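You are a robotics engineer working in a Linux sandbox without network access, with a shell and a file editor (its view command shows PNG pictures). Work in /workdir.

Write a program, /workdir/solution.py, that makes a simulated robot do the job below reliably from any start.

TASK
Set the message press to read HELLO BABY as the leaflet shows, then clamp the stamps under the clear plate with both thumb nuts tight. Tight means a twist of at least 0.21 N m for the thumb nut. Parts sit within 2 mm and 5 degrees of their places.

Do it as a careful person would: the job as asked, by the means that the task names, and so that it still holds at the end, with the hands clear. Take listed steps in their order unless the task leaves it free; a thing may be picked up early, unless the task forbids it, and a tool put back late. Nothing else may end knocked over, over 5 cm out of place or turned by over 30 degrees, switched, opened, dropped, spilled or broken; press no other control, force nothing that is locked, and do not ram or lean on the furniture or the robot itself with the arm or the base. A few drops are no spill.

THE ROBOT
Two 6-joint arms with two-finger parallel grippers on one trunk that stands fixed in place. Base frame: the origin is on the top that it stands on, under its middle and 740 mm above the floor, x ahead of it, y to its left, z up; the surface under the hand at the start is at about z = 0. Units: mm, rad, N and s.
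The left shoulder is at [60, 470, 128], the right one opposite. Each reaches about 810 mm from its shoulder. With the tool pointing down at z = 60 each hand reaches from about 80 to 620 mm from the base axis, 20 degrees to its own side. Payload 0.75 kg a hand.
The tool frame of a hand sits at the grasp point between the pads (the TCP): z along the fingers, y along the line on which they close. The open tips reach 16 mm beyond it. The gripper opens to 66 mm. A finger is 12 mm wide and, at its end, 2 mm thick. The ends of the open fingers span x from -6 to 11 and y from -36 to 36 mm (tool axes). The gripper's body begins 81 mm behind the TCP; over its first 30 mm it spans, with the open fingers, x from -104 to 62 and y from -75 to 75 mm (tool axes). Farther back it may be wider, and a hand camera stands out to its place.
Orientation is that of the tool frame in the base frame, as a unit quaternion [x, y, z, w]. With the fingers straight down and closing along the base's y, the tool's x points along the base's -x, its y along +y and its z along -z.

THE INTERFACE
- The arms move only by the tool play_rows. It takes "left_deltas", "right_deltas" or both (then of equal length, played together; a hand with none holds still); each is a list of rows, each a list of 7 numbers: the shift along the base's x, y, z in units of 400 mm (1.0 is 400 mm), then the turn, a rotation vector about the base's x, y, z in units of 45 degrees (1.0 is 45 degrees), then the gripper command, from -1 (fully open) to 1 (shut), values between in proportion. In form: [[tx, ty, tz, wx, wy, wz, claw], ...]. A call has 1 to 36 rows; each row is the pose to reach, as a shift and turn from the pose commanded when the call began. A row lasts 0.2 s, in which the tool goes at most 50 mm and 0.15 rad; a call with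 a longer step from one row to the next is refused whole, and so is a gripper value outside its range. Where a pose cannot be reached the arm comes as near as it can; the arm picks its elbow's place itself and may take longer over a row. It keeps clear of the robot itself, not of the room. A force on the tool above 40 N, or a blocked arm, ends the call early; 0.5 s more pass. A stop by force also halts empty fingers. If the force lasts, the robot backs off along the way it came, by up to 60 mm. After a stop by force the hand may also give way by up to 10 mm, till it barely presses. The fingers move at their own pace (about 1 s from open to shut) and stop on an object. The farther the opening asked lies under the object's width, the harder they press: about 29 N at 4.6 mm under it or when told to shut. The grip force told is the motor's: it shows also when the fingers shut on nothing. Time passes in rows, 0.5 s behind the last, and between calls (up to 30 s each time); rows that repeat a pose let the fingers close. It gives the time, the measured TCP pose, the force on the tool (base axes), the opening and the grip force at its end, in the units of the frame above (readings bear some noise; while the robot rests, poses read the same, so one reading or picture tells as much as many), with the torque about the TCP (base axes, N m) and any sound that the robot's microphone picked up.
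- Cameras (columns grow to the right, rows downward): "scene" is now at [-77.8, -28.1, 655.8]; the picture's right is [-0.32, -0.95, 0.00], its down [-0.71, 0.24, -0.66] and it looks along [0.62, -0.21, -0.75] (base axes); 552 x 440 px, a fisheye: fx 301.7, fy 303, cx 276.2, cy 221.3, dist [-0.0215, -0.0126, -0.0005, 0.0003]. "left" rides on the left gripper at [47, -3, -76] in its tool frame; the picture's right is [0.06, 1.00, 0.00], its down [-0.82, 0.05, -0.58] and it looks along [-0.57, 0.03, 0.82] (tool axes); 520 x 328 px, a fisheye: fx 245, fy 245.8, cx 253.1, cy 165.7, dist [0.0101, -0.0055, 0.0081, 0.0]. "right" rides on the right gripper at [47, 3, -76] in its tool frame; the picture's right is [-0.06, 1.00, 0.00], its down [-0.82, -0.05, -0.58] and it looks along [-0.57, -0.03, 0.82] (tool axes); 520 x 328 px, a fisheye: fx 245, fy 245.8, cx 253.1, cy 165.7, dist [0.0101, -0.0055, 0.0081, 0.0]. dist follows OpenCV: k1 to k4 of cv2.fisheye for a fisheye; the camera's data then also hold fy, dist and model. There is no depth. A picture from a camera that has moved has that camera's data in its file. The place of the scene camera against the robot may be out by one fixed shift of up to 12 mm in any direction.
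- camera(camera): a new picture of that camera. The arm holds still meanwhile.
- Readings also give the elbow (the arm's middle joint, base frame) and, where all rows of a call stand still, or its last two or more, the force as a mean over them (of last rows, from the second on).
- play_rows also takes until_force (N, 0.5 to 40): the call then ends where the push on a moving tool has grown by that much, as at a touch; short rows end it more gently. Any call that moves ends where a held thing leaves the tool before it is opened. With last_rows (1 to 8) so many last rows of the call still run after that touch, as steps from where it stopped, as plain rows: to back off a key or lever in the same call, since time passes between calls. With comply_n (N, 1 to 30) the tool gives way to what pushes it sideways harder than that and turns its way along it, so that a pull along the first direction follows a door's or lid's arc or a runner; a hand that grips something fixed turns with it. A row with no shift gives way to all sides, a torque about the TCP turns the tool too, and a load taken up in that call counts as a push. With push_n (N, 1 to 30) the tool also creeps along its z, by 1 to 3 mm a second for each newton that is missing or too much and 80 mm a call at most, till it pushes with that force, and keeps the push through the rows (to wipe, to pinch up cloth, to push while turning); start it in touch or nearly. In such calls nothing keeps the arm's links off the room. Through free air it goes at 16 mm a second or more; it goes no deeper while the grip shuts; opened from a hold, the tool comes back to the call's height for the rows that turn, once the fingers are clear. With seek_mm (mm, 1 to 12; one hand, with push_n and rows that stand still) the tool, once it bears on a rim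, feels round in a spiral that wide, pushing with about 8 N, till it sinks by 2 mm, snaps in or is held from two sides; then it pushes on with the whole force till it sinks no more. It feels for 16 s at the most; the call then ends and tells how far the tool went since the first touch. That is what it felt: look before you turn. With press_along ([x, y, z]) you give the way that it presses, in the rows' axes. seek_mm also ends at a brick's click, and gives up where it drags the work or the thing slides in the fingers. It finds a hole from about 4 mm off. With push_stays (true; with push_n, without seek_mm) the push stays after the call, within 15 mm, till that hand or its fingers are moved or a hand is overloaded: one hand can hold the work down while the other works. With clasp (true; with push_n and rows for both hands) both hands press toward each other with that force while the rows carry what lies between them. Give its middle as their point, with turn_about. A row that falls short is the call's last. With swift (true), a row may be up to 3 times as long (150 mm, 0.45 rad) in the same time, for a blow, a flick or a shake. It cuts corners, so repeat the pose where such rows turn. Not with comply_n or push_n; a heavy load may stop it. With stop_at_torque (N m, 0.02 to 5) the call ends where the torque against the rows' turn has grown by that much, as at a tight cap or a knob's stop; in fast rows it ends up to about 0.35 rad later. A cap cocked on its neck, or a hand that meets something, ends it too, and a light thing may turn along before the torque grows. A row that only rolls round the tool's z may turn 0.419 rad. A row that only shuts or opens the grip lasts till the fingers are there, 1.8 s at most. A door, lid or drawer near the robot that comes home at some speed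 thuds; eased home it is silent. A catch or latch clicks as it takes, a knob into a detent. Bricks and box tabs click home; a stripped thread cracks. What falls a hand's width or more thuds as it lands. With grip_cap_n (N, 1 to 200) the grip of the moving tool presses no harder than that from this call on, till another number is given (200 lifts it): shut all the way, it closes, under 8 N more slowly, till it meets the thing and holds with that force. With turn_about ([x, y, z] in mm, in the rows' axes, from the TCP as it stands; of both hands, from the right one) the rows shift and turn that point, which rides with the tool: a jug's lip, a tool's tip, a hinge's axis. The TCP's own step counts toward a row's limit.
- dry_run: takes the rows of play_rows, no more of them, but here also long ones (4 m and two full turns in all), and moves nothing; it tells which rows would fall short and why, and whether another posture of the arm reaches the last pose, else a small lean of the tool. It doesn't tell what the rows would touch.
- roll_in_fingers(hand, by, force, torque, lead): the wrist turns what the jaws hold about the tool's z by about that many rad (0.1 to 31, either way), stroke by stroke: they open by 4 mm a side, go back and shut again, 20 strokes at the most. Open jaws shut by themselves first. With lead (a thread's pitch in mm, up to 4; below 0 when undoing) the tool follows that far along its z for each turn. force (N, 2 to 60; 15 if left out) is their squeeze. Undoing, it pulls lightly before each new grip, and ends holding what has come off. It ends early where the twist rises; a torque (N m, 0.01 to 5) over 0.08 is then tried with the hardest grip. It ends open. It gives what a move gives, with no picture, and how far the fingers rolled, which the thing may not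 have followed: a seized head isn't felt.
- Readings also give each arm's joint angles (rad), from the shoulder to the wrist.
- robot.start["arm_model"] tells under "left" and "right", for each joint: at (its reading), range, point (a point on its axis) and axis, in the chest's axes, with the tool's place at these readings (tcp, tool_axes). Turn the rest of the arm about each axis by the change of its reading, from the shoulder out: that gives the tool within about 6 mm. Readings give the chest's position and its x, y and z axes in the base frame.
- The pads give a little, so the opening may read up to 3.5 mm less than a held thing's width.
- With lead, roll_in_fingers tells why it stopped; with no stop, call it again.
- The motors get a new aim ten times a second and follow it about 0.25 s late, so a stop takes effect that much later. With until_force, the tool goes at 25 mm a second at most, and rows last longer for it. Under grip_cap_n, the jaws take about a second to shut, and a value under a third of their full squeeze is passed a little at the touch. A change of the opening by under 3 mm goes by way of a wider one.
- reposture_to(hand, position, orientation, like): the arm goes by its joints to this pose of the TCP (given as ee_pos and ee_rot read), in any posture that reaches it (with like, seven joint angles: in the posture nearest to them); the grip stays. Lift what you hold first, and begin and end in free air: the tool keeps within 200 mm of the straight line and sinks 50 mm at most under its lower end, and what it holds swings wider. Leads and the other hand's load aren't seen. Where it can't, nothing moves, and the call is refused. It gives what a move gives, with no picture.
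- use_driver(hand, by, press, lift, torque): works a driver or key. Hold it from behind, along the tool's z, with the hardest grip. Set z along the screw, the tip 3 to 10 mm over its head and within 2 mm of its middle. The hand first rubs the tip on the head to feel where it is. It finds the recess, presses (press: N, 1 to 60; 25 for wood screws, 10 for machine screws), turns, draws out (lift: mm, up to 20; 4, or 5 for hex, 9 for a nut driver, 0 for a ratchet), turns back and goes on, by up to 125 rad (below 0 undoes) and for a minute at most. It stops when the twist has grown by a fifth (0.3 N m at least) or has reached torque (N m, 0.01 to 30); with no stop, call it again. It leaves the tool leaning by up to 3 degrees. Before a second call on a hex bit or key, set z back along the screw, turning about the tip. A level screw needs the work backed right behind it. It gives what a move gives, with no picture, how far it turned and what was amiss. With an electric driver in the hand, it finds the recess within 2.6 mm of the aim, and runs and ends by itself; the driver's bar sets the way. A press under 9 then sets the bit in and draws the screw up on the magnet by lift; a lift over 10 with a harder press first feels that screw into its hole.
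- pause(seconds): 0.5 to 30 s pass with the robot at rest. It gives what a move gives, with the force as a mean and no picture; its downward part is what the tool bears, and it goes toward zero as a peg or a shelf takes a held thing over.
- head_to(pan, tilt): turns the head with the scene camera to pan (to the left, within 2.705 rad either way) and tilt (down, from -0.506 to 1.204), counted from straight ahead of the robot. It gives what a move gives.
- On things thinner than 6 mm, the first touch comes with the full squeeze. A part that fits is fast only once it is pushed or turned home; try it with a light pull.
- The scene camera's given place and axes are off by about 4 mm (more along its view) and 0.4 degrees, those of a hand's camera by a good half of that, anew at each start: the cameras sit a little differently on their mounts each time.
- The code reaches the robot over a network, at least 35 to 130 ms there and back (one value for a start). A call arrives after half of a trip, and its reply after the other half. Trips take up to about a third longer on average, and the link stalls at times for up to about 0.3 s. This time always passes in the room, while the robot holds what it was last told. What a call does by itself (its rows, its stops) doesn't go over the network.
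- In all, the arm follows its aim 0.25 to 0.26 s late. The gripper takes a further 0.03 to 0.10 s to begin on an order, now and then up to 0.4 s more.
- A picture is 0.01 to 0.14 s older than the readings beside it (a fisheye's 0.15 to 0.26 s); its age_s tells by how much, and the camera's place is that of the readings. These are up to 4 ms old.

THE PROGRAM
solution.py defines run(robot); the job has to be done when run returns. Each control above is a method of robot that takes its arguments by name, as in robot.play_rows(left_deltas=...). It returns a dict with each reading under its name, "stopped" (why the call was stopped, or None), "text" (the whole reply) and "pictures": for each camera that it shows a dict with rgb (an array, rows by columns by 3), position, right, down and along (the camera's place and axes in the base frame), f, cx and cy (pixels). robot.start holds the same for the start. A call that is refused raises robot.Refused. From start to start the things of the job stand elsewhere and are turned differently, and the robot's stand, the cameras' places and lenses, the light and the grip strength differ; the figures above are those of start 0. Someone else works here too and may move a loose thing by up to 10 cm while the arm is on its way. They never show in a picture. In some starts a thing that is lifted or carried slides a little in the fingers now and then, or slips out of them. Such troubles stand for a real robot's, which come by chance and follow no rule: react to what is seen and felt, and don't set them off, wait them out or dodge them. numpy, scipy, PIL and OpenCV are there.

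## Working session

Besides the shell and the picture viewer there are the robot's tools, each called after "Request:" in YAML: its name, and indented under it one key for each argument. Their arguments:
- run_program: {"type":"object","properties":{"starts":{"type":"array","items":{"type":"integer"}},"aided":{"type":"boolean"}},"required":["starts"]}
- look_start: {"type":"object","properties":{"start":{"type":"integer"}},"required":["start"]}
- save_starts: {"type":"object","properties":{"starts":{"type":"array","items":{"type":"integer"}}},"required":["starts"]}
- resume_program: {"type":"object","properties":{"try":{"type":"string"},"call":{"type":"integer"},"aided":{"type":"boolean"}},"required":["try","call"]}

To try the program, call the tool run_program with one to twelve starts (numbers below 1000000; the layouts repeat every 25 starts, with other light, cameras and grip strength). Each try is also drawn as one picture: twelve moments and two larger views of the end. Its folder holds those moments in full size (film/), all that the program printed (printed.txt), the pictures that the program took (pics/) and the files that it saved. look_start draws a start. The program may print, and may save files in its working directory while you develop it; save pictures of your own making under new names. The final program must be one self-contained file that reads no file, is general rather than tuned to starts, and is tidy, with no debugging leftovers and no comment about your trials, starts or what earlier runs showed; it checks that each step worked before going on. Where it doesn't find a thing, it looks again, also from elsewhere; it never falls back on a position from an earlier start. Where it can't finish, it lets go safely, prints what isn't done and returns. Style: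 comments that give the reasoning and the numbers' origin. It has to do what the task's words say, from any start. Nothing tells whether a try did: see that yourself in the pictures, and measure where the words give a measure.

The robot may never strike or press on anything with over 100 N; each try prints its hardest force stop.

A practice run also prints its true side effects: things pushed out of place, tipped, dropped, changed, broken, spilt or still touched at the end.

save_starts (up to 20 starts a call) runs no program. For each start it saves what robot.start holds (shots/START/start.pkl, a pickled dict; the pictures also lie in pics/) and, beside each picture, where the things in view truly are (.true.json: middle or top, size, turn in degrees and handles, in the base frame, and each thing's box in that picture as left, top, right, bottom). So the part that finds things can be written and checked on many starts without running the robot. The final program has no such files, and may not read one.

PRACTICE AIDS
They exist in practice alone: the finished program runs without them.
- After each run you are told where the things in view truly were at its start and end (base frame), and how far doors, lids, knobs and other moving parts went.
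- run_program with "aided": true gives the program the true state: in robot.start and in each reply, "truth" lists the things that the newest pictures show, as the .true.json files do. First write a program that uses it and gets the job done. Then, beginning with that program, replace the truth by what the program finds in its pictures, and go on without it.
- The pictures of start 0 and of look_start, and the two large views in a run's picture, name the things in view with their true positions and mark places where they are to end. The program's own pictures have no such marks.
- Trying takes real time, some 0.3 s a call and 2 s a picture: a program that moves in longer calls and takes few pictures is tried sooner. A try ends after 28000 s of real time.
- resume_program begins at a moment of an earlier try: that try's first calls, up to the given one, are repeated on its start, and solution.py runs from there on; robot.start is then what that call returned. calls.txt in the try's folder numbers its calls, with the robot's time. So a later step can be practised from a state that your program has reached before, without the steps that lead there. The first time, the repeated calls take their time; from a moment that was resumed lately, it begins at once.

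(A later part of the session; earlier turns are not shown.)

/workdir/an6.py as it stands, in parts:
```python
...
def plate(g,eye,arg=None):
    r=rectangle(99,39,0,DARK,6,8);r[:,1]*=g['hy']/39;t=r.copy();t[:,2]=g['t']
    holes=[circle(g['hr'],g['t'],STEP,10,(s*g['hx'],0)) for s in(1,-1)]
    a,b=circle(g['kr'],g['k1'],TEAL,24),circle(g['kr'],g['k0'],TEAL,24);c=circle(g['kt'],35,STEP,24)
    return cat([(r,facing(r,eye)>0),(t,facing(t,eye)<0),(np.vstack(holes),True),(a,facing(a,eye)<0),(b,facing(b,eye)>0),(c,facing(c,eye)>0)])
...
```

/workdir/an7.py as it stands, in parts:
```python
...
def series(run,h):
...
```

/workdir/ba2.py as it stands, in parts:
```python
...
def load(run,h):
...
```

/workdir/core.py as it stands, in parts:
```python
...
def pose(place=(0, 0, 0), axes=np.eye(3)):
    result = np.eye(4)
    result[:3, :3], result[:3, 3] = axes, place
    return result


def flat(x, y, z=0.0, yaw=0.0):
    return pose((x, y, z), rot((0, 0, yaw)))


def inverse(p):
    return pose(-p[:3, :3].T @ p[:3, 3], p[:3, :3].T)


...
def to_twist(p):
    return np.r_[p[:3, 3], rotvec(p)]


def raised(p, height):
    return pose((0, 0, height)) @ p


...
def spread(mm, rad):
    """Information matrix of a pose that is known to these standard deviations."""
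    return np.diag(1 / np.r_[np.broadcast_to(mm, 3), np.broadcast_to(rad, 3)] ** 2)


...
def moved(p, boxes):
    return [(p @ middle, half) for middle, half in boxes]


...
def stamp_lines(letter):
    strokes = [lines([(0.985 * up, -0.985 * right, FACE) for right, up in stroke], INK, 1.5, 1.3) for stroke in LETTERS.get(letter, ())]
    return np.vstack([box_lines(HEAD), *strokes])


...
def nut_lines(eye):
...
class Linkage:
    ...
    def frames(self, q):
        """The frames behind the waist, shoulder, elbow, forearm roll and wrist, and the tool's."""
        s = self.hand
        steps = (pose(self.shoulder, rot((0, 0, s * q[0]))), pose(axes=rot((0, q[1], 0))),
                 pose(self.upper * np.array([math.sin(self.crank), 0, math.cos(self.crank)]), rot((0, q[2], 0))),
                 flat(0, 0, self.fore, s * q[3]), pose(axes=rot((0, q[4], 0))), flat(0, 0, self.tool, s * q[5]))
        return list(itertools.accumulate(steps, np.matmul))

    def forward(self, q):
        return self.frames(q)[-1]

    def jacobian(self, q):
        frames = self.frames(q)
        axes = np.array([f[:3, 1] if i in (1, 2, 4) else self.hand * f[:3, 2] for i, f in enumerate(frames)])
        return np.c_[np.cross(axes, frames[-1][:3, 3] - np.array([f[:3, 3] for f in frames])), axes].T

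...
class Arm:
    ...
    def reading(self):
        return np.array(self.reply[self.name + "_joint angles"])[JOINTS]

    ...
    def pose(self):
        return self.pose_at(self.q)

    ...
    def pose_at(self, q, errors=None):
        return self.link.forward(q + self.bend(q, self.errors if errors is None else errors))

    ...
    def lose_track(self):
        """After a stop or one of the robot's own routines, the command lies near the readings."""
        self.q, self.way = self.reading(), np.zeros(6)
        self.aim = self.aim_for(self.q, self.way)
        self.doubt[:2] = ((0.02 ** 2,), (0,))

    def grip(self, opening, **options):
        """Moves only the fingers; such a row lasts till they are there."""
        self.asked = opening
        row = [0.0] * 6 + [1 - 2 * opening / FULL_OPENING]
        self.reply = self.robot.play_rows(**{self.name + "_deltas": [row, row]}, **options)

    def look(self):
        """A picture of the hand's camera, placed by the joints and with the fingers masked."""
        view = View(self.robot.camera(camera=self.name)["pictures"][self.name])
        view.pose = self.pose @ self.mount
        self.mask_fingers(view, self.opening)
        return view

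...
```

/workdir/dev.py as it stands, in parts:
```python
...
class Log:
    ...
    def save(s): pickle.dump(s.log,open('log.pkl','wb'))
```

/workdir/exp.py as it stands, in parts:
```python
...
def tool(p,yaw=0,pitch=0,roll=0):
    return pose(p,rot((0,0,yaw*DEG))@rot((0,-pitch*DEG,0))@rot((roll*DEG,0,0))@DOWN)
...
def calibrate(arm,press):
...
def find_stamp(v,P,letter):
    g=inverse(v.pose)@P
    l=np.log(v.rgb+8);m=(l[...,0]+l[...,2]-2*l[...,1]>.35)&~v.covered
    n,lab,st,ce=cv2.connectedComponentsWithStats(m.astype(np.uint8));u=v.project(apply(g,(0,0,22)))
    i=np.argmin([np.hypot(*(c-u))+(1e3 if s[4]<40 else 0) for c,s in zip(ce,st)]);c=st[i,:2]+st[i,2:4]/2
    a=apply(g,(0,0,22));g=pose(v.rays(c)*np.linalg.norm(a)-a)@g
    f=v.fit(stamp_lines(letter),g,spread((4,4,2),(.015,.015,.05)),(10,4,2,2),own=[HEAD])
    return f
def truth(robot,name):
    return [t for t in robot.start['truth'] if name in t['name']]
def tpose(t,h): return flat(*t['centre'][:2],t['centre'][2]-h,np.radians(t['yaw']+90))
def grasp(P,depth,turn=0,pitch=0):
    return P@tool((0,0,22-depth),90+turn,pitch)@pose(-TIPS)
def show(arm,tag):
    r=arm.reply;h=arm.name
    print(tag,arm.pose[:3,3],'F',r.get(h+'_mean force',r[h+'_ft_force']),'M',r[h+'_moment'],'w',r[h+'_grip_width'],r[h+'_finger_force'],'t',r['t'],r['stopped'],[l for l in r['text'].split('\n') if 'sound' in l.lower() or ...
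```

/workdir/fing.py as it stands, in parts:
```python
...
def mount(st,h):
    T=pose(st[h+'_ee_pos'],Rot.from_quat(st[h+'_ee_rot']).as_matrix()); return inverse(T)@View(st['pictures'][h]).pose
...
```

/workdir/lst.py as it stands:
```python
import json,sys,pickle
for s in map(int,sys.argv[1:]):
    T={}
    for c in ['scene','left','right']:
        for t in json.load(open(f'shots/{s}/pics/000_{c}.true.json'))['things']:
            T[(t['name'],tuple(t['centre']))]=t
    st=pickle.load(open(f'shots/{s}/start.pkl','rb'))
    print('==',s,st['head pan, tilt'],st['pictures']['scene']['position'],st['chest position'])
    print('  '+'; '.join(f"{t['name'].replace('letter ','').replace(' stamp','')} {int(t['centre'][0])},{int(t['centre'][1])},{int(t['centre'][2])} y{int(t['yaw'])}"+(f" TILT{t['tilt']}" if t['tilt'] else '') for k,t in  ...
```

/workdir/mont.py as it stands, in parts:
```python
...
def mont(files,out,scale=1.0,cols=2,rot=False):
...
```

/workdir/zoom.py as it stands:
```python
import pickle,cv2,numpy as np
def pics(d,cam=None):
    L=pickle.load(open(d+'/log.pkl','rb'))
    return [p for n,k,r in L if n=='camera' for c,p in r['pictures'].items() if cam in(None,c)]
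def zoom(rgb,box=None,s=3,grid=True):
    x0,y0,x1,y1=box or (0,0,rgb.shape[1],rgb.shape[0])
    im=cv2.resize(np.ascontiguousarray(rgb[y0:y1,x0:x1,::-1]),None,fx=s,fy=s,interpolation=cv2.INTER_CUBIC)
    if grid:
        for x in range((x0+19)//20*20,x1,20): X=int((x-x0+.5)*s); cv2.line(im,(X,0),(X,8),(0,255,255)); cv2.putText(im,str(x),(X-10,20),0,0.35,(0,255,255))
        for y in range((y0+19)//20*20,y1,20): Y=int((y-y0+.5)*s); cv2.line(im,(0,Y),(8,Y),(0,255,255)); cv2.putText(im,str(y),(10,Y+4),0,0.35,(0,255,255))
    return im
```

View /workdir/v/a.png

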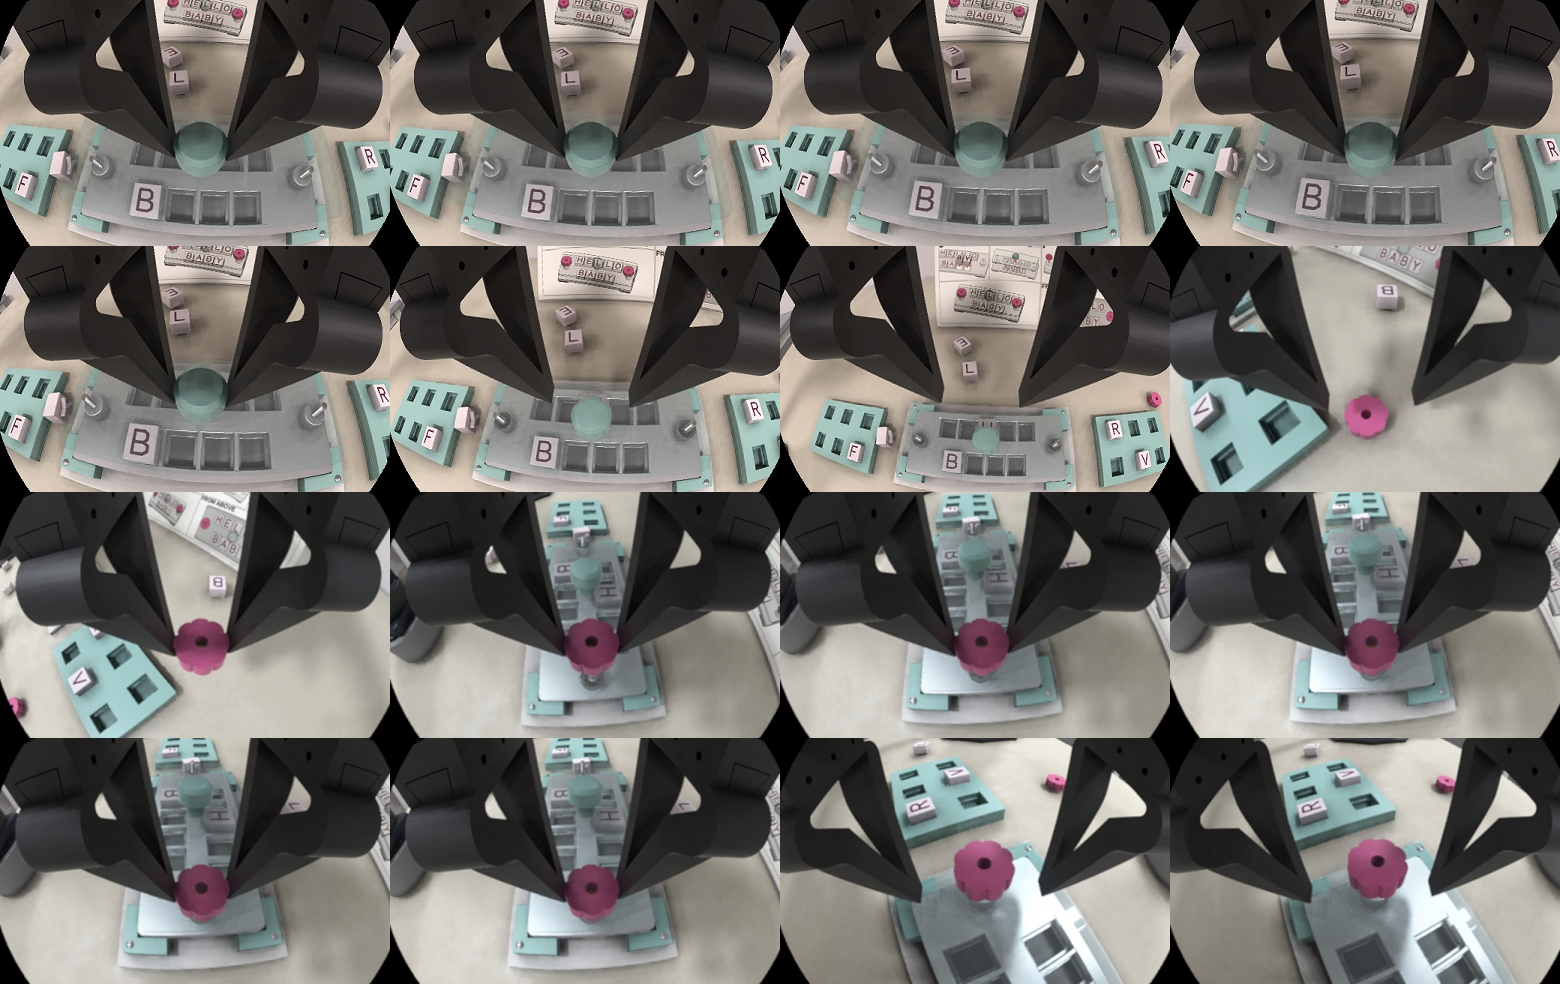

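```bash
cd /workdir; cp solution.py x_old8.py; python - <<'E'
s=open('x_old8.py').read()
head=s[:s.index('def run(robot)')]
open('exp2.py','w').write(head)
E
cat > solution.py <<'E'
import os; os.environ['OMP_NUM_THREADS']=os.environ['OPENBLAS_NUM_THREADS']='1'
import sys,pickle; sys.path.insert(0,'/workdir')
from exp2 import *
def which(robot):
    for s in range(40):
        if np.allclose(pickle.load(open(f'/workdir/shots/{s}/start.pkl','rb'))['pictures']['right']['position'],robot.start['pictures']['right']['position'],atol=.3): return s
def extra(r): return [l for l in r['text'].split('\n') if not l.startswith(('left','right','chest','head','t:'))]
def raw(arm,twists,rest=3,**k):
    rows=[[*map(float,np.array(t[:3])/400),*map(float,np.array(t[3:])/(45*DEG)),1-2*arm.asked/66] for t in twists]
    arm.reply=arm.robot.play_rows(**{arm.name+'_deltas':rows+rows[-1:]*rest},**k)
    t=twists[-1];arm.aim=pose(arm.aim[:3,3]+t[:3],rot(t[3:])@arm.aim[:3,:3])
def probe(arm):
    T=tool((245,-20,120),0);swing(arm,raised(T,40));arm.go(T)
    q=arm.q;w=arm.link.frames(q)[0];rad=w[:3,0];side=w[:3,1]
    for name,t,n in(('pitch',np.r_[0,0,0,side*.003],14),('radial',np.r_[rad*.7,0,0,0],16),('z',np.r_[0,0,-1,0,0,0],16),('side',np.r_[side*.7,0,0,0],12)):
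        for s in(1,-1):
            for i in range(n):
                arm.robot.tag=name;raw(arm,[t*s])
def seek(arm,t,letter,press,slot,trials):
    P=tpose(t,11)
    turn=best_turn(arm,[lambda k:grasp(P,9,k),lambda k:grasp(press,9,k)],(0,180))
    G=grasp(P,9,turn);swing(arm,raised(G,110));arm.go(raised(G,25),opening=44)
    v=arm.look();f=find_stamp(v,P,letter);P=v.pose@f.pose
    G=grasp(P,7,turn);arm.go(G);arm.grip(0);arm.go(raised(G,60))
    H0=H=inverse(G)@P
    def inhand(v):
        f=v.fit(stamp_lines(letter),inverse(arm.mount)@H0,spread((.7,2,2),(.04,.015,.015)),own=[HEAD]);return arm.mount@f.pose
    H=inhand(arm.look())
    seat=lambda Pr:Pr@flat(*POCKETS[slot],SEAT)
    swing(arm,raised(seat(press)@inverse(H),70));Pr=press
    def measure(tag):
        v=arm.look();H=inhand(v);Pr,f=fitpress(arm,v,press,moved(inverse(arm.mount)@H,[HEAD]))
        e=to_twist(inverse(seat(Pr))@arm.pose@H);print('  ',tag,round(f.quality,2),e*M,to_twist(inverse(H0)@H)*M);return H,Pr,e
    arm.go(raised(seat(Pr)@inverse(H),20));H,Pr,e=measure('high')
    rs=np.random.default_rng(slot)
    for k in range(trials):
        a=rs.uniform(0,6.3);miss=pose((1.6*math.cos(a),1.6*math.sin(a),0));T=seat(Pr)@miss@inverse(H)
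        arm.go(raised(T,30));arm.go(raised(T,6));H,Pr,e=measure('hover %s'%miss[:2,3]);t0=arm.reply['t']
        row=[0.]*6+[1.];arm.reply=r=arm.robot.play_rows(**{arm.name+'_deltas':[row]*2},push_n=(6,10)[k%2],seek_mm=4)
        print(extra(r),r['t']-t0,r[arm.name+'_ft_force']);arm.lose_track();H,Pr,e=measure('seek')
        if k<trials-1: arm.go(raised(arm.pose,25));arm.go(raised(arm.pose,10))
    arm.grip(33);arm.go(raised(arm.pose,40));arm.look();arm.go(raised(arm.pose,70))
def spin(arm,to,step=.4,**k):
    d=(to-arm.q[5]);n=int(abs(d)/step)+1;z=arm.aim[:3,2]*arm.link.hand
    raw(arm,[np.r_[0,0,0,z*d*(i+1)/n] for i in range(n)],rest=2,**k);arm.q=arm.q.copy();arm.q[5]=to
def nut2(arm,t,press,stud):
    P=flat(*t['centre'][:2],0,np.radians(t['yaw']));gr=lambda P,k:P@tool((0,0,6),k)@pose((0,0,-TIPS[2]))
    k0=best_turn(arm,[lambda k:gr(P,k)],range(0,360,45))
    swing(arm,raised(gr(P,k0),100));arm.go(raised(gr(P,k0),30),opening=46)
    P=fit_thing(arm.look(),P,nut_lines,15,lambda l:l[...,0]-l[...,1]>.4,spread(3,(.015,.015,.08)))
    G=raised(gr(P,k0),-2.5);arm.go(G);arm.grip(0);show(arm,'nut');arm.go(raised(G,100));H=inverse(G)@P
    def inhand(v):
        g=inverse(arm.mount)@H;f=v.fit(nut_lines(inverse(g)[:3,3]),g,spread(1.5,(.04,.04,.1)));print(' inhand',round(f.quality,2),(arm.mount@f.pose)[:3,3]);return arm.mount@f.pose
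    H=inhand(arm.look())
    top=lambda Pr:Pr@flat(*STUDS[stud],49)@tool((0,0,0),90)@pose(axes=H[:3,:3])@inverse(H)
    swing(arm,raised(top(press),60));Pr=press
    arm.go(raised(top(Pr),25));v=arm.look();H=inhand(v);Pr,f=fitpress(arm,v,press,moved(inverse(arm.mount)@H,[NUT]))
    T=raised(top(Pr),-6);arm.go(T,touching=True);show(arm,'nut %.1f'%(arm.pose_at(arm.reading())[2,3]-T[2,3]));arm.look()
    s=arm.link.hand
    def state(tag):
        r=arm.reply;h=arm.name;print(tag,'t',r['t'],'roll',r[h+'_joint angles'][6],'p',arm.pose_at(arm.reading())[:3,3],'F',r[h+'_ft_force'],'M',r[h+'_moment'],'w',r[h+'_grip_width'],r[h+'_finger_force'],extra(r))
    for i in range(11):
        spin(arm,s*2.9);state('turned %d'%i)
        arm.grip(38);state('open');
        if i: raw(arm,[np.array([0,0,-.9,0,0,0])],rest=0)
        spin(arm,-s*2.9);H=inhand(arm.look());arm.grip(0,grip_cap_n=8);state('shut')
    arm.grip(0,grip_cap_n=200)
    for i in range(14):
        spin(arm,arm.q[5]+s*.03);state('tight')
        if arm.reply[arm.name+'_moment'][2]>.5: break
    arm.grip(40);H=inhand(arm.look());raw(arm,[np.array([0,0,30,0,0,0]),np.array([0,0,60,0,0,0])]);arm.look()
def run(robot):
    R=Log(robot);S=which(robot);print(S,os.getcwd())
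    try:
        A={h:Arm(R,h) for h in('left','right')};P0=tpose(truth(robot,'press frame')[0],28)
        A['left'].go(tool((330,380,200),20));arm=A['right']
        if S==3: return probe(arm)
        press=calibrate(arm,P0)
        if S==28: return seek(arm,truth(robot,'letter h')[0],'H',press,2,10)
        arm.go(tool((330,-380,200),-20));arm=A['left'];press2=calibrate(arm,P0)
        plate(arm,truth(robot,'clamp plate')[0],press2);swing(arm,tool((330,380,200),20))
        nut2(A['right'],min(truth(robot,'thumb nut'),key=lambda t:t['centre'][0]),press,1)
    finally: R.save()
E
python lst.py 3 | cut -c1-150
```

```text
== 3 [-0.115, 0.883] [-75.8  -9.8 653.1] [-0.0, 0.1, 128.0]
  clamp plate 451,362,18 y121; a 61,302,11 y-178; b 334,189,11 y134; b 420,-216,11 y134; e 420,71,11 y131; f 208,207,15 y-90; h 424,-121,11 y-29; l 22
```

```bash
cd /workdir; python lst.py 3 7
```

```text
== 3 [-0.115, 0.883] [-75.8  -9.8 653.1] [-0.0, 0.1, 128.0]
  clamp plate 451,362,18 y121; a 61,302,11 y-178; b 334,189,11 y134; b 420,-216,11 y134; e 420,71,11 y131; f 208,207,15 y-90; h 424,-121,11 y-29; l 224,-371,11 y-122; l 365,52,11 y-81; o 86,134,11 y86; r 262,-167,15 y-90; v 208,-215,15 y-90; y 244,166,11 y-4 TILT90; press frame 245,20,28 y-90; thumb nut 80,-174,8 y144; thumb nut 311,-299,8 y5
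== 7 [-0.188, 0.836] [-73.8 -16.4 657.1] [0.1, -0.0, 127.9]
  clamp plate 438,194,18 y-87; a 438,-89,11 y67; b 224,-485,11 y-123; b 386,44,11 y-100; e 408,-223,11 y75; f 258,57,15 y-90; h 495,-348,11 y120; l 287,237,11 y80; l 415,-367,11 y131; o 175,37,11 y100; r 312,-317,15 y-90; v 258,-365,15 y-90; y 80,86,11 y-115; press frame 295,-130,28 y-90; thumb nut 171,-319,8 y-95; thumb nut 418,-19,8 y-123
```

Request:
run_program:
  starts: [3,28,53]
  aided: true

```text
start 3: the program ran to its end; ended at 173 s after 119 calls; force stops 0; side effects: none; picture: runs/009_start3/film.png
truly, at the start (base frame, mm): letter b stamp middle [334.0, 189.0, 11.0], turned 134.0 degrees; letter o stamp middle [86.0, 134.0, 11.0], turned 86.0 degrees; letter y stamp middle [244.0, 166.0, 11.0], turned -4.0 degrees; letter l stamp middle [365.0, 52.0, 11.0], turned -81.0 degrees; letter a stamp middle [61.0, 302.0, 11.0], turned -178.0 degrees; letter e stamp middle [420.0, 71.0, 11.0], turned 131.0 degrees; letter l stamp middle [224.0, -371.0, 11.0], turned -122.0 degrees; letter h stamp middle [424.0, -121.0, 11.0], turned -29.0 degrees; letter b stamp middle [420.0, -216.0, 11.0], turned 134.0 degrees; clamp plate middle [451.0, 362.0, 18.0], turned 121.0 degrees; thumb nut middle [80.0, -174.0, 8.0], turned 144.0 degrees; thumb nut middle [311.0, -299.0, 8.0], turned 5.0 degrees; letter f stamp middle [208.0, 207.0, 15.0], turned -90.0 degrees; press frame middle [245.0, 20.0, 28.0], turned -90.0 degrees; letter r stamp middle [262.0, -167.0, 15.0], turned -90.0 degrees; letter v stamp middle [208.0, -215.0, 15.0], turned -90.0 degrees
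truly, at the end (base frame, mm): letter b stamp middle [334.0, 189.0, 11.0], turned 134.0 degrees; letter o stamp middle [86.0, 134.0, 11.0], turned 86.0 degrees; letter y stamp middle [244.0, 166.0, 11.0], turned -4.0 degrees; letter l stamp middle [365.0, 52.0, 11.0], turned -81.0 degrees; letter a stamp middle [61.0, 302.0, 11.0], turned -178.0 degrees; letter e stamp middle [420.0, 71.0, 11.0], turned 131.0 degrees; letter l stamp middle [224.0, -371.0, 11.0], turned -122.0 degrees; letter h stamp middle [424.0, -121.0, 11.0], turned -29.0 degrees; letter b stamp middle [420.0, -216.0, 11.0], turned 134.0 degrees; clamp plate middle [451.0, 362.0, 18.0], turned 121.0 degrees; thumb nut middle [80.0, -174.0, 8.0], turned 144.0 degrees; thumb nut middle [311.0, -299.0, 8.0], turned 5.0 degrees; press frame middle [245.0, 20.0, 28.0], turned -90.0 degrees; letter r stamp middle [262.0, -167.0, 15.0], turned -90.0 degrees; letter v stamp middle [208.0, -215.0, 15.0], turned -90.0 degrees; letter f stamp middle [208.0, 207.0, 15.0], turned -90.0 degrees
3 /workdir/runs/009_start3

start 28: the program ran to its end; ended at 248 s after 93 calls; force stops 0; side effects: none; picture: runs/009_start28/film.png
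truly, at the start (base frame, mm): letter b stamp middle [334.0, 188.0, 11.0], turned 134.0 degrees; letter o stamp middle [86.0, 134.0, 11.0], turned 86.0 degrees; letter y stamp middle [244.0, 166.0, 11.0], turned -4.0 degrees; letter l stamp middle [365.0, 52.0, 11.0], turned -81.0 degrees; letter a stamp middle [61.0, 302.0, 11.0], turned -178.0 degrees; letter e stamp middle [420.0, 71.0, 11.0], turned 131.0 degrees; letter l stamp middle [224.0, -371.0, 11.0], turned -122.0 degrees; letter h stamp middle [423.0, -121.0, 11.0], turned -29.0 degrees; letter b stamp middle [420.0, -216.0, 11.0], turned 134.0 degrees; clamp plate middle [451.0, 362.0, 18.0], turned 121.0 degrees; thumb nut middle [80.0, -174.0, 8.0], turned 144.0 degrees; thumb nut middle [311.0, -299.0, 8.0], turned 5.0 degrees; press frame middle [245.0, 20.0, 28.0], turned -90.0 degrees; letter r stamp middle [262.0, -167.0, 15.0], turned -90.0 degrees; letter v stamp middle [208.0, -215.0, 15.0], turned -90.0 degrees; letter f stamp middle [208.0, 207.0, 15.0], turned -90.0 degrees
truly, at the end (base frame, mm): letter b stamp middle [334.0, 188.0, 11.0], turned 134.0 degrees; letter o stamp middle [86.0, 134.0, 11.0], turned 86.0 degrees; letter y stamp middle [244.0, 166.0, 11.0], turned -4.0 degrees; letter l stamp middle [365.0, 52.0, 11.0], turned -81.0 degrees; letter a stamp middle [61.0, 302.0, 11.0], turned -178.0 degrees; letter e stamp middle [420.0, 71.0, 11.0], turned 131.0 degrees; letter l stamp middle [224.0, -371.0, 11.0], turned -122.0 degrees; letter h stamp middle [268.0, 20.0, 22.0], turned -90.0 degrees; letter b stamp middle [420.0, -216.0, 11.0], turned 134.0 degrees; clamp plate middle [451.0, 362.0, 18.0], turned 121.0 degrees; thumb nut middle [80.0, -174.0, 8.0],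 turned 144.0 degrees; thumb nut middle [311.0, -299.0, 8.0], turned 5.0 degrees; press frame middle [246.0, 19.0, 28.0], turned -90.0 degrees; letter r stamp middle [262.0, -167.0, 15.0], turned -90.0 degrees; letter f stamp middle [208.0, 207.0, 15.0], turned -90.0 degrees; letter v stamp middle [208.0, -215.0, 15.0], turned -90.0 degrees
  -0.1    5.16 -20.93   2.61  -1.65] [  0.31   0.03   1.15 -30.77  -2.41  -6.56]
['the right tool went since the first touch: [-0.5, 0.2, -0.3]'] 18.0 [3.7, 6.3, 9.9]
   seek 0.73 [ 0.38  3.32 -4.09 24.3  -7.06 27.65] [ 0.32  1.98 -0.83 10.99  0.38 -4.74]
   hover [-1.28 -0.95] 0.72 [ -2.18  -1.26   8.18 -40.05   2.54   0.14] [  0.31   0.04   1.14 -31.2   -1.66  -5.04]
['the right tool went since the first touch: [2.5, 2.5, -6.0]', 'stopped in row 2 (right hand): it sank and bears again, or is held from two sides; the commanded pose is now the measured one'] 6.900000000000006 [2.1, 5.8, 1.6]
   seek 0.73 [  0.27   1.78  -2.77 -30.26   0.21  -8.  ] [  0.23   0.62   0.61 -18.64   0.3   -8.4 ]
   hover [-0.2  -1.59] 0.75 [-0.9  -0.12  9.42 -5.82  3.16  5.25] [  0.18  -0.24   1.67 -31.5   -0.57  -5.19]
['the right tool went since the first touch: [1.1, 1.4, 0.0]'] 18.099999999999994 [3.8, 10.1, 8.4]
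   seek 0.73 [  0.76   2.76  -3.25  15.67 -10.74   0.69] [  0.36   0.96   0.24 -12.85  -2.84  -6.86]
   hover [0.6  1.48] 0.78 [  2.16   0.41   8.97 -15.1   14.71   0.7 ] [  0.03  -0.56   2.18 -36.81   3.79  -3.38]
['the right tool went since the first touch: [2.7, -2.8, 0.2]'] 17.80000000000001 [-5.3, -3.1, 6.7]
   seek 0.75 [ 4.17 -0.87  4.76  6.58 -2.09 21.92] [  0.08  -0.33   1.97 -32.42   1.4   -5.26]
   hover [1.5  0.54] 0.76 [ 1.91  1.75  6.57 -1.9  13.52  6.32] [ -0.    -0.57   2.15 -38.93   4.39  -4.05]
['the right tool went since the first touch: [-2.7, -2.3, -5.7]', 'stopped in row 2 (right hand): it sank and bears again, or is held from two sides; the commanded pose is now the measured one'] 9.399999999999977 [3.1, 5.7, 2.7]
   seek 0.71 [-0.19  1.19 -1.9  16.61  5.64  7.22] [ -0.03  -0.28   1.53 -41.18   5.93  -3.9 ]
   hover [-0.26  1.58] 0.75 [-0.95  1.29  6.75  5.7  -1.43 -0.82] [  0.    -0.67   2.25 -42.08   3.69  -4.6 ]
['the right tool went since the first touch: [1.1, 0.8, -5.2]'] 17.599999999999994 [1.1, 6.8, 10.8]
   seek 0.72 [  0.64   2.47  -2.96  13.8  -11.54 -15.99] [  0.28   0.8    0.39 -19.58  -3.24  -5.53]
   hover [-0.86 -1.35] 0.76 [ -0.18  -1.73   7.36 -12.13  11.17  -3.23] [  0.31  -0.16   1.6  -34.07  -4.29  -2.93]
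['the right tool went since the first touch: [0.1, 1.4, -5.7]', 'stopped in row 2 (right hand): it sank and bears again, or is held from two sides; the commanded pose is now the measured one'] 2.700000000000017 [2.7, 5.1, 2.1]
   seek 0.73 [ 0.37  2.08 -2.66  2.87  5.29 -7.06] [  0.18   0.34   0.9  -28.78   0.36  -6.69]

start 53: the program ran to its end; ended at 276 s after 147 calls; force stops 0; side effects: none; picture: runs/009_start53/film.png
truly, at the start (base frame, mm): letter b stamp middle [334.0, 188.0, 11.0], turned 134.0 degrees; letter o stamp middle [86.0, 134.0, 11.0], turned 86.0 degrees; letter y stamp middle [244.0, 166.0, 11.0], turned -4.0 degrees; letter l stamp middle [365.0, 52.0, 11.0], turned -81.0 degrees; letter a stamp middle [61.0, 302.0, 11.0], turned -178.0 degrees; letter e stamp middle [420.0, 71.0, 11.0], turned 131.0 degrees; letter l stamp middle [224.0, -371.0, 11.0], turned -122.0 degrees; letter h stamp middle [423.0, -121.0, 11.0], turned -29.0 degrees; letter b stamp middle [420.0, -216.0, 11.0], turned 134.0 degrees; clamp plate middle [451.0, 362.0, 18.0], turned 121.0 degrees; thumb nut middle [80.0, -174.0, 8.0], turned 144.0 degrees; thumb nut middle [311.0, -299.0, 8.0], turned 5.0 degrees; letter r stamp middle [262.0, -167.0, 15.0], turned -90.0 degrees; press frame middle [245.0, 20.0, 28.0], turned -90.0 degrees; leaflet middle [574.0, -76.0, 133.0], turned -91.0 degrees; letter v stamp middle [208.0, -215.0, 15.0], turned -90.0 degrees
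truly, at the end (base frame, mm): letter b stamp middle [334.0, 188.0, 11.0], turned 134.0 degrees; letter o stamp middle [86.0, 134.0, 11.0], turned 86.0 degrees; letter y stamp middle [244.0, 166.0, 11.0], turned -4.0 degrees; letter l stamp middle [365.0, 52.0, 11.0], turned -81.0 degrees; letter a stamp middle [61.0, 302.0, 11.0], turned -178.0 degrees; letter e stamp middle [420.0, 71.0, 11.0], turned 131.0 degrees; letter l stamp middle [224.0, -371.0, 11.0], turned -122.0 degrees; letter h stamp middle [423.0, -121.0, 11.0], turned -29.0 degrees; letter b stamp middle [420.0, -216.0, 11.0], turned 134.0 degrees; clamp plate middle [244.0, 21.0, 51.0], turned 90.0 degrees; thumb nut middle [277.0, -121.0, 13.0], turned -15.0 degrees; thumb nut middle [311.0, -299.0, 8.0], turned 5.0 degrees; press frame middle [245.0, 21.0, 28.0], turned -90.0 degrees; letter r stamp middle [262.0, -167.0, 15.0], turned -90.0 degrees; letter v stamp middle [208.0, -215.0, 15.0], turned -90.0 degrees; letter f stamp middle [208.0, 207.0, 15.0], turned -90.0 degrees
F [-2.1, -3.0, 3.3] M [0.07, 0.07, 0.11] w 5.3 8.9 []
open t 219.1 roll 2.908 p [253.33 -66.3   55.24] F [1.7, -3.2, 3.6] M [0.08, -0.05, 0.11] w 38.0 0.1 []
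 inhand 0.11 [-3.59 -0.07 15.41]
shut t 227.8 roll -2.89 p [244.73 -60.24  54.97] F [-1.3, -1.7, 2.5] M [0.16, -0.07, -0.06] w 5.4 9.5 []
turned 9 t 231.8 roll 2.896 p [244.3  -62.74  55.85] F [-3.4, -6.2, 5.4] M [0.07, 0.01, 0.15] w 5.4 7.2 []
open t 233.2 roll 2.906 p [254.1  -66.38  55.8 ] F [0.4, -6.7, 4.6] M [0.13, -0.02, 0.06] w 38.2 0.0 []
 inhand 0.11 [-3.25 -1.41 15.89]
shut t 241.6 roll -2.89 p [244.79 -60.11  55.87] F [-1.6, -1.1, 2.3] M [0.18, -0.1, -0.07] w 5.2 9.1 []
turned 10 t 245.6 roll 2.906 p [244.03 -62.89  55.3 ] F [-3.2, -6.3, 4.6] M [0.11, 0.0, 0.02] w 5.2 9.3 []
open t 246.9 roll 2.908 p [254.63 -66.48  55.24] F [-0.2, -6.6, 4.1] M [0.1, 0.0, 0.08] w 37.9 0.1 []
 inhand 0.13 [-3.27 -1.19 15.26]
shut t 255.8 roll -2.892 p [244.95 -59.96  55.87] F [0.8, 2.7, 6.7] M [-0.04, 0.19, -0.04] w 5.4 9.7 []
tight t 257.9 roll -2.868 p [244.81 -60.06  54.97] F [-0.5, 0.5, 6.0] M [0.04, 0.21, 0.09] w 4.9 29.0 []
tight t 259.1 roll -2.845 p [244.73 -60.24  54.97] F [-1.4, -3.3, 3.7] M [0.17, -0.05, 0.16] w 4.9 28.6 []
tight t 260.2 roll -2.817 p [244.81 -60.28  54.97] F [-0.5, 1.6, 6.8] M [-0.06, -0.03, 0.17] w 4.9 29.1 []
tight t 261.4 roll -2.782 p [244.95 -59.96  55.87] F [1.3, 4.3, 9.7] M [-0.09, 0.19, 0.12] w 4.9 29.0 []
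tight t 262.6 roll -2.742 p [244.79 -60.11  55.87] F [-0.3, 0.6, 6.1] M [0.14, 0.15, 0.12] w 4.9 29.0 []
tight t 263.8 roll -2.724 p [245.2  -60.29  55.87] F [0.1, 1.9, 6.3] M [-0.07, 0.01, 0.19] w 4.9 29.2 []
tight t 265.0 roll -2.7 p [244.87 -60.15  55.87] F [0.9, 1.7, 7.5] M [-0.1, -0.02, 0.19] w 4.5 29.0 []
tight t 266.1 roll -2.662 p [244.69 -60.56  55.32] F [1.3, 4.3, 9.5] M [-0.07, 0.19, 0.16] w 4.6 29.2 []
tight t 267.3 roll -2.632 p [245.2  -60.29  55.87] F [-2.0, -5.0, 3.4] M [0.29, -0.15, 0.16] w 4.6 28.7 []
tight t 268.5 roll -2.606 p [244.71 -60.51  55.87] F [0.4, 1.5, 6.4] M [-0.06, -0.01, 0.22] w 4.6 29.0 []
tight t 269.7 roll -2.571 p [244.69 -60.56  55.32] F [0.8, 3.4, 10.1] M [-0.08, 0.17, 0.1] w 4.6 29.7 []
tight t 270.8 roll -2.546 p [244.36 -60.41  55.32] F [-0.7, 0.1, 7.5] M [-0.06, -0.01, 0.2] w 4.6 29.3 []
tight t 272.0 roll -2.51 p [244.36 -60.41  55.32] F [0.0, -0.1, 9.5] M [-0.13, 0.18, 0.14] w 4.6 29.2 []
tight t 273.2 roll -2.485 p [244.45 -61.08  55.22] F [-0.3, 0.4, 9.8] M [-0.12, 0.16, 0.13] w 4.6 28.8 []
 inhand 0.08 [-2.61  0.1  15.44]
```

```bash
cd /workdir; export OMP_NUM_THREADS=1; tail -n +7 runs/009_start28/printed.txt | cut -c1-170 | head -16; sed -n '20,50p' runs/009_start53/printed.txt | cut -c1-170; python - <<'E'
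from zoom import *; from mont import mont
P=pics('runs/009_start53','right')
mont([np.ascontiguousarray(p['rgb'][...,::-1]) for p in P[5:13]],'v/a.png',0.75,4,True)
E
```

```text
4 0.85 345 [ 0.42 -0.72 -0.4  -3.71 -8.42 -1.81] [-21.83  -6.85   2.16  61.26   4.97  16.2    3.45  -3.31 -14.68   0.7 ] [245.19  22.89] [ 4.42 10.21  7.39  2.92  3.03  4
   high 0.8 [ 0.73  1.38 21.33  0.07 12.13 -6.44] [ -0.02   0.15   0.76 -22.37   5.31  -5.88]
   hover [-0.12  1.6 ] 0.76 [ 0.41  1.59  7.32  3.96 -5.83  2.14] [  0.09   0.11   1.2  -17.43   1.08  -4.61]
['the right tool went since the first touch: [-1.2, 0.3, -5.1]'] 17.5 [-3.2, -17.8, 11.0]
   seek 0.73 [  0.3    2.13  -2.69   6.26  -9.98 -15.62] [  0.17   0.87   0.33  -6.54   2.8  -10.67]
   hover [-0.49  1.52] 0.74 [ -3.39   2.     9.35 -16.99   0.54   0.88] [  0.15  -0.05   1.09 -29.     2.16  -4.07]
['the right tool went since the first touch: [-0.6, -0.6, 0.1]'] 17.700000000000003 [-3.7, -4.3, 8.8]
   seek 0.72 [ -3.71   2.21   4.36   6.83 -11.9    2.14] [  0.07  -0.1    1.38 -25.9    2.78  -7.7 ]
   hover [ 0.65 -1.46] 0.74 [ 1.27  0.48  6.   13.18  6.26  1.05] [ -0.01   0.26   1.15 -15.47   8.71  -8.8 ]
['the right tool went since the first touch: [0.4, 1.1, -0.4]'] 18.0 [-2.9, -15.4, 11.4]
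   seek 0.73 [  0.63   2.85  -3.67  23.81 -11.74 -21.63] [  0.38   1.34  -0.46 -10.11  -0.4   -7.72]
   hover [1.34 0.88] 0.72 [  0.09  -0.1    5.16 -20.93   2.61  -1.65] [  0.31   0.03   1.15 -30.77  -2.41  -6.56]
['the right tool went since the first touch: [-0.5, 0.2, -0.3]'] 18.0 [3.7, 6.3, 9.9]
   seek 0.73 [ 0.38  3.32 -4.09 24.3  -7.06 27.65] [ 0.32  1.98 -0.83 10.99  0.38 -4.74]
   hover [-1.28 -0.95] 0.72 [ -2.18  -1.26   8.18 -40.05   2.54   0.14] [  0.31   0.04   1.14 -31.2   -1.66  -5.04]
['the right tool went since the first touch: [2.5, 2.5, -6.0]', 'stopped in row 2 (right hand): it sank and bears again, or is held from two sides; the commanded pose is 
plate 5 0.6 [249.34  18.05  77.23] F [1.1, -1.6, 5.0] M [-0.21, 0.14, -0.07] w 26.9 29.2 t 78.8 None []
plate -1 3.1 [249.34  18.05  71.23] F [0.8, -2.2, 7.0] M [-0.4, 0.14, -0.11] w 27.0 29.5 t 80.1 None []
thing 0.893486003047877 [ 1.18 -0.82  2.65 -5.2  -3.56 -8.05]
nut [  79.18 -173.19   22.57] F [-0.49, 1.18, 5.82] M [-0.11, 0.01, -0.06] w 27.4 29.6 t 99.1 None []
 inhand 0.85 [-0.5  -0.02 20.38]
 inhand 0.96 [-0.37 -0.23 19.99]
nut 7.4 [243.93 -61.31  62.85] F [-0.2, 1.1, 15.4] M [-0.26, 0.13, 0.03] w 26.9 29.0 t 107.4 None []
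turned 0 t 110.3 roll 2.904 p [250.91 -62.83  70.63] F [-0.7, -4.7, 12.6] M [-0.1, 0.1, 0.12] w 26.8 28.7 []
open t 111.5 roll 2.904 p [248.79 -62.63  62.37] F [-0.3, -0.8, 2.7] M [-0.01, -0.07, 0.13] w 37.9 0.1 []
 inhand 0.14 [ 1.27 -0.15 20.8 ]
shut t 117.6 roll -2.89 p [246.64 -66.03  58.17] F [-2.3, -7.1, 1.0] M [0.13, 0.0, -0.1] w 26.1 6.9 []
turned 1 t 121.5 roll 2.901 p [238.7  -61.2   57.59] F [-1.7, -4.1, 0.1] M [0.17, 0.03, 0.09] w 26.1 6.9 []
open t 122.7 roll 2.906 p [241.3  -64.91  56.74] F [-2.9, -7.2, -0.1] M [0.07, 0.04, 0.08] w 37.5 0.0 []
 inhand 0.09 [ 0.19  0.5  19.88]
shut t 130.8 roll -2.894 p [242.61 -64.08  56.37] F [-3.0, -2.1, 0.3] M [0.08, 0.06, -0.02] w 5.1 10.2 []
turned 2 t 134.8 roll 2.899 p [244.1  -64.09  56.36] F [-2.3, -4.9, -0.2] M [0.12, -0.09, 0.08] w 5.1 8.3 []
open t 136.2 roll 2.899 p [244.12 -64.04  56.91] F [-1.4, -3.1, 0.5] M [0.04, -0.08, 0.07] w 38.2 0.0 []
 inhand 0.12 [-0.54  1.3  19.13]
shut t 144.8 roll -2.894 p [243.09 -63.01  56.45] F [-0.9, -0.2, 1.9] M [-0.02, 0.11, -0.07] w 5.4 10.0 []
turned 3 t 148.8 roll 2.901 p [244.06 -62.84  55.89] F [-2.1, -1.4, -0.1] M [0.08, -0.05, 0.14] w 5.4 9.3 []
open t 150.2 roll 2.901 p [243.9  -63.2   55.89] F [-1.6, -3.3, 0.7] M [0.02, -0.09, 0.04] w 38.6 0.0 []
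 inhand 0.12 [-0.31  0.88 19.29]
shut t 158.2 roll -2.89 p [243.47 -63.07  55.34] F [-1.7, -1.5, 0.5] M [0.17, 0.07, -0.03] w 5.5 5.6 []
turned 4 t 162.2 roll 2.899 p [244.32 -62.49  55.78] F [-0.4, -0.7, -0.4] M [0.08, -0.05, 0.14] w 5.5 6.0 []
open t 163.8 roll 2.908 p [243.56 -64.2   55.36] F [-2.1, -2.6, 0.6] M [-0.02, -0.03, -0.02] w 38.2 0.1 []
 inhand 0.14 [-1.61  0.22 18.47]
shut t 172.4 roll -2.892 p [243.96 -61.97  55.33] F [-2.2, -0.4, 2.1] M [0.13, 0.01, -0.12] w 5.1 9.0 []
turned 5 t 176.3 roll 2.897 p [244.23 -62.89  55.78] F [-1.7, -2.6, 0.5] M [0.11, -0.08, 0.12] w 5.1 9.5 []
open t 177.7 roll 2.904 p [245.38 -63.41  55.79] F [0.8, -1.3, 1.7] M [0.01, -0.01, 0.1] w 38.1 0.0 []
 inhand 0.14 [-1.43 -0.12 17.75]
shut t 186.3 roll -2.89 p [243.56 -61.96  55.88] F [-3.2, -3.9, 1.0] M [0.17, -0.03, -0.1] w 5.7 9.0 []
```

View /workdir/v/a.png

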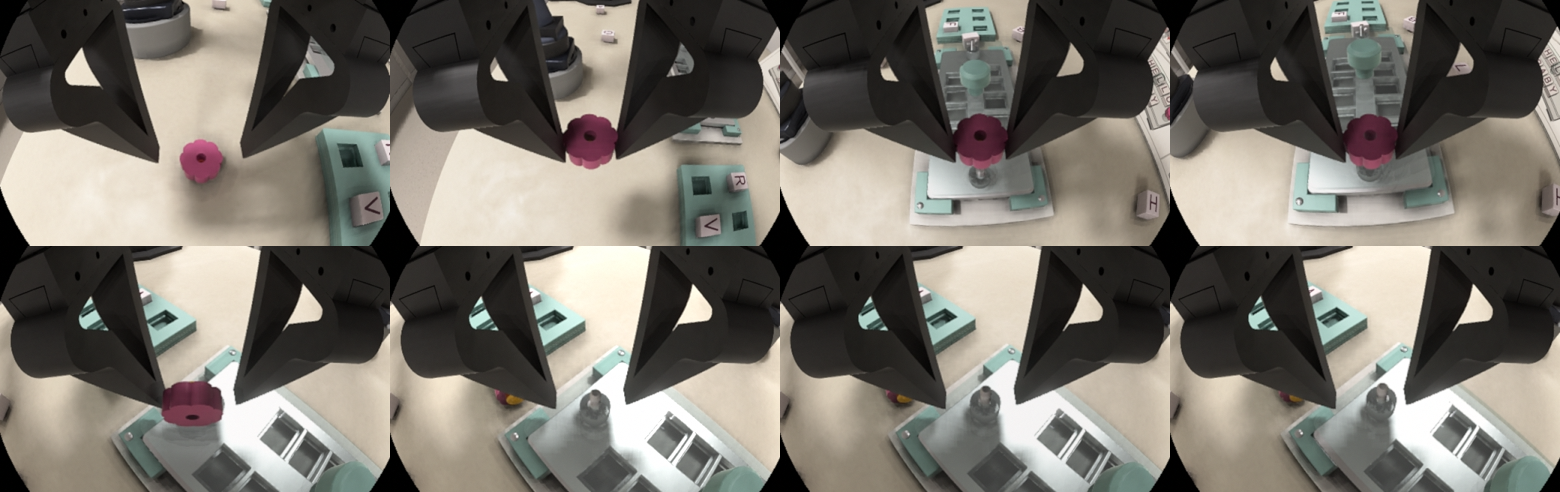

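```bash
cd /workdir; export OMP_NUM_THREADS=1; cat > an9.py <<'E'
from an7 import *
K,rows=series('runs/009_start3','right');p=rows[1];b=rows[1]
for d in rows[1:]:
    J=K.jacobian(d['q']);tau=J[:3].T@d['W'][:3]/1000
    e=to_twist(inverse(K.forward(b['q']))@K.forward(d['q']))
    print('%3d'%d['i'],'c',(d['qc']-b['qc'])[[0,1,2,4]]*1e3,'q',(d['q']-b['q'])[[0,1,2,4]]*1e3,'tau',np.round((tau[[1,2]]-tau[4])*10,1),'My',round(d['W'][3:]@K.frames(d['q'])[0][:3,1]));p=d
E
python an9.py | head -93| cut -c1-200
```

```text
numpy/_core/fromnumeric.py:3860: RuntimeWarning: Mean of empty slice.
  return _methods._mean(a, axis=axis, dtype=dtype,
numpy/_core/_methods.py:144: RuntimeWarning: invalid value encountered in scalar divide
  ret = ret.dtype.type(ret / rcount)
Traceback (most recent call last):
  File "/workdir/an9.py", line 2, in <module>
    K,rows=series('runs/009_start3','right');p=rows[1];b=rows[1]
           ~~~~~~^^^^^^^^^^^^^^^^^^^^^^^^^^^
  File "/workdir/an7.py", line 12, in series
    X=from_twist(np.mean([to_twist(inverse(K.forward(d['q']))@d['cam']) for d in rows if 'cam' in d],0))
  File "/workdir/core.py", line 45, in from_twist
    return pose(twist[:3], rot(twist[3:]))
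                ~~~~~^^^^
IndexError: invalid index to scalar variable.
```

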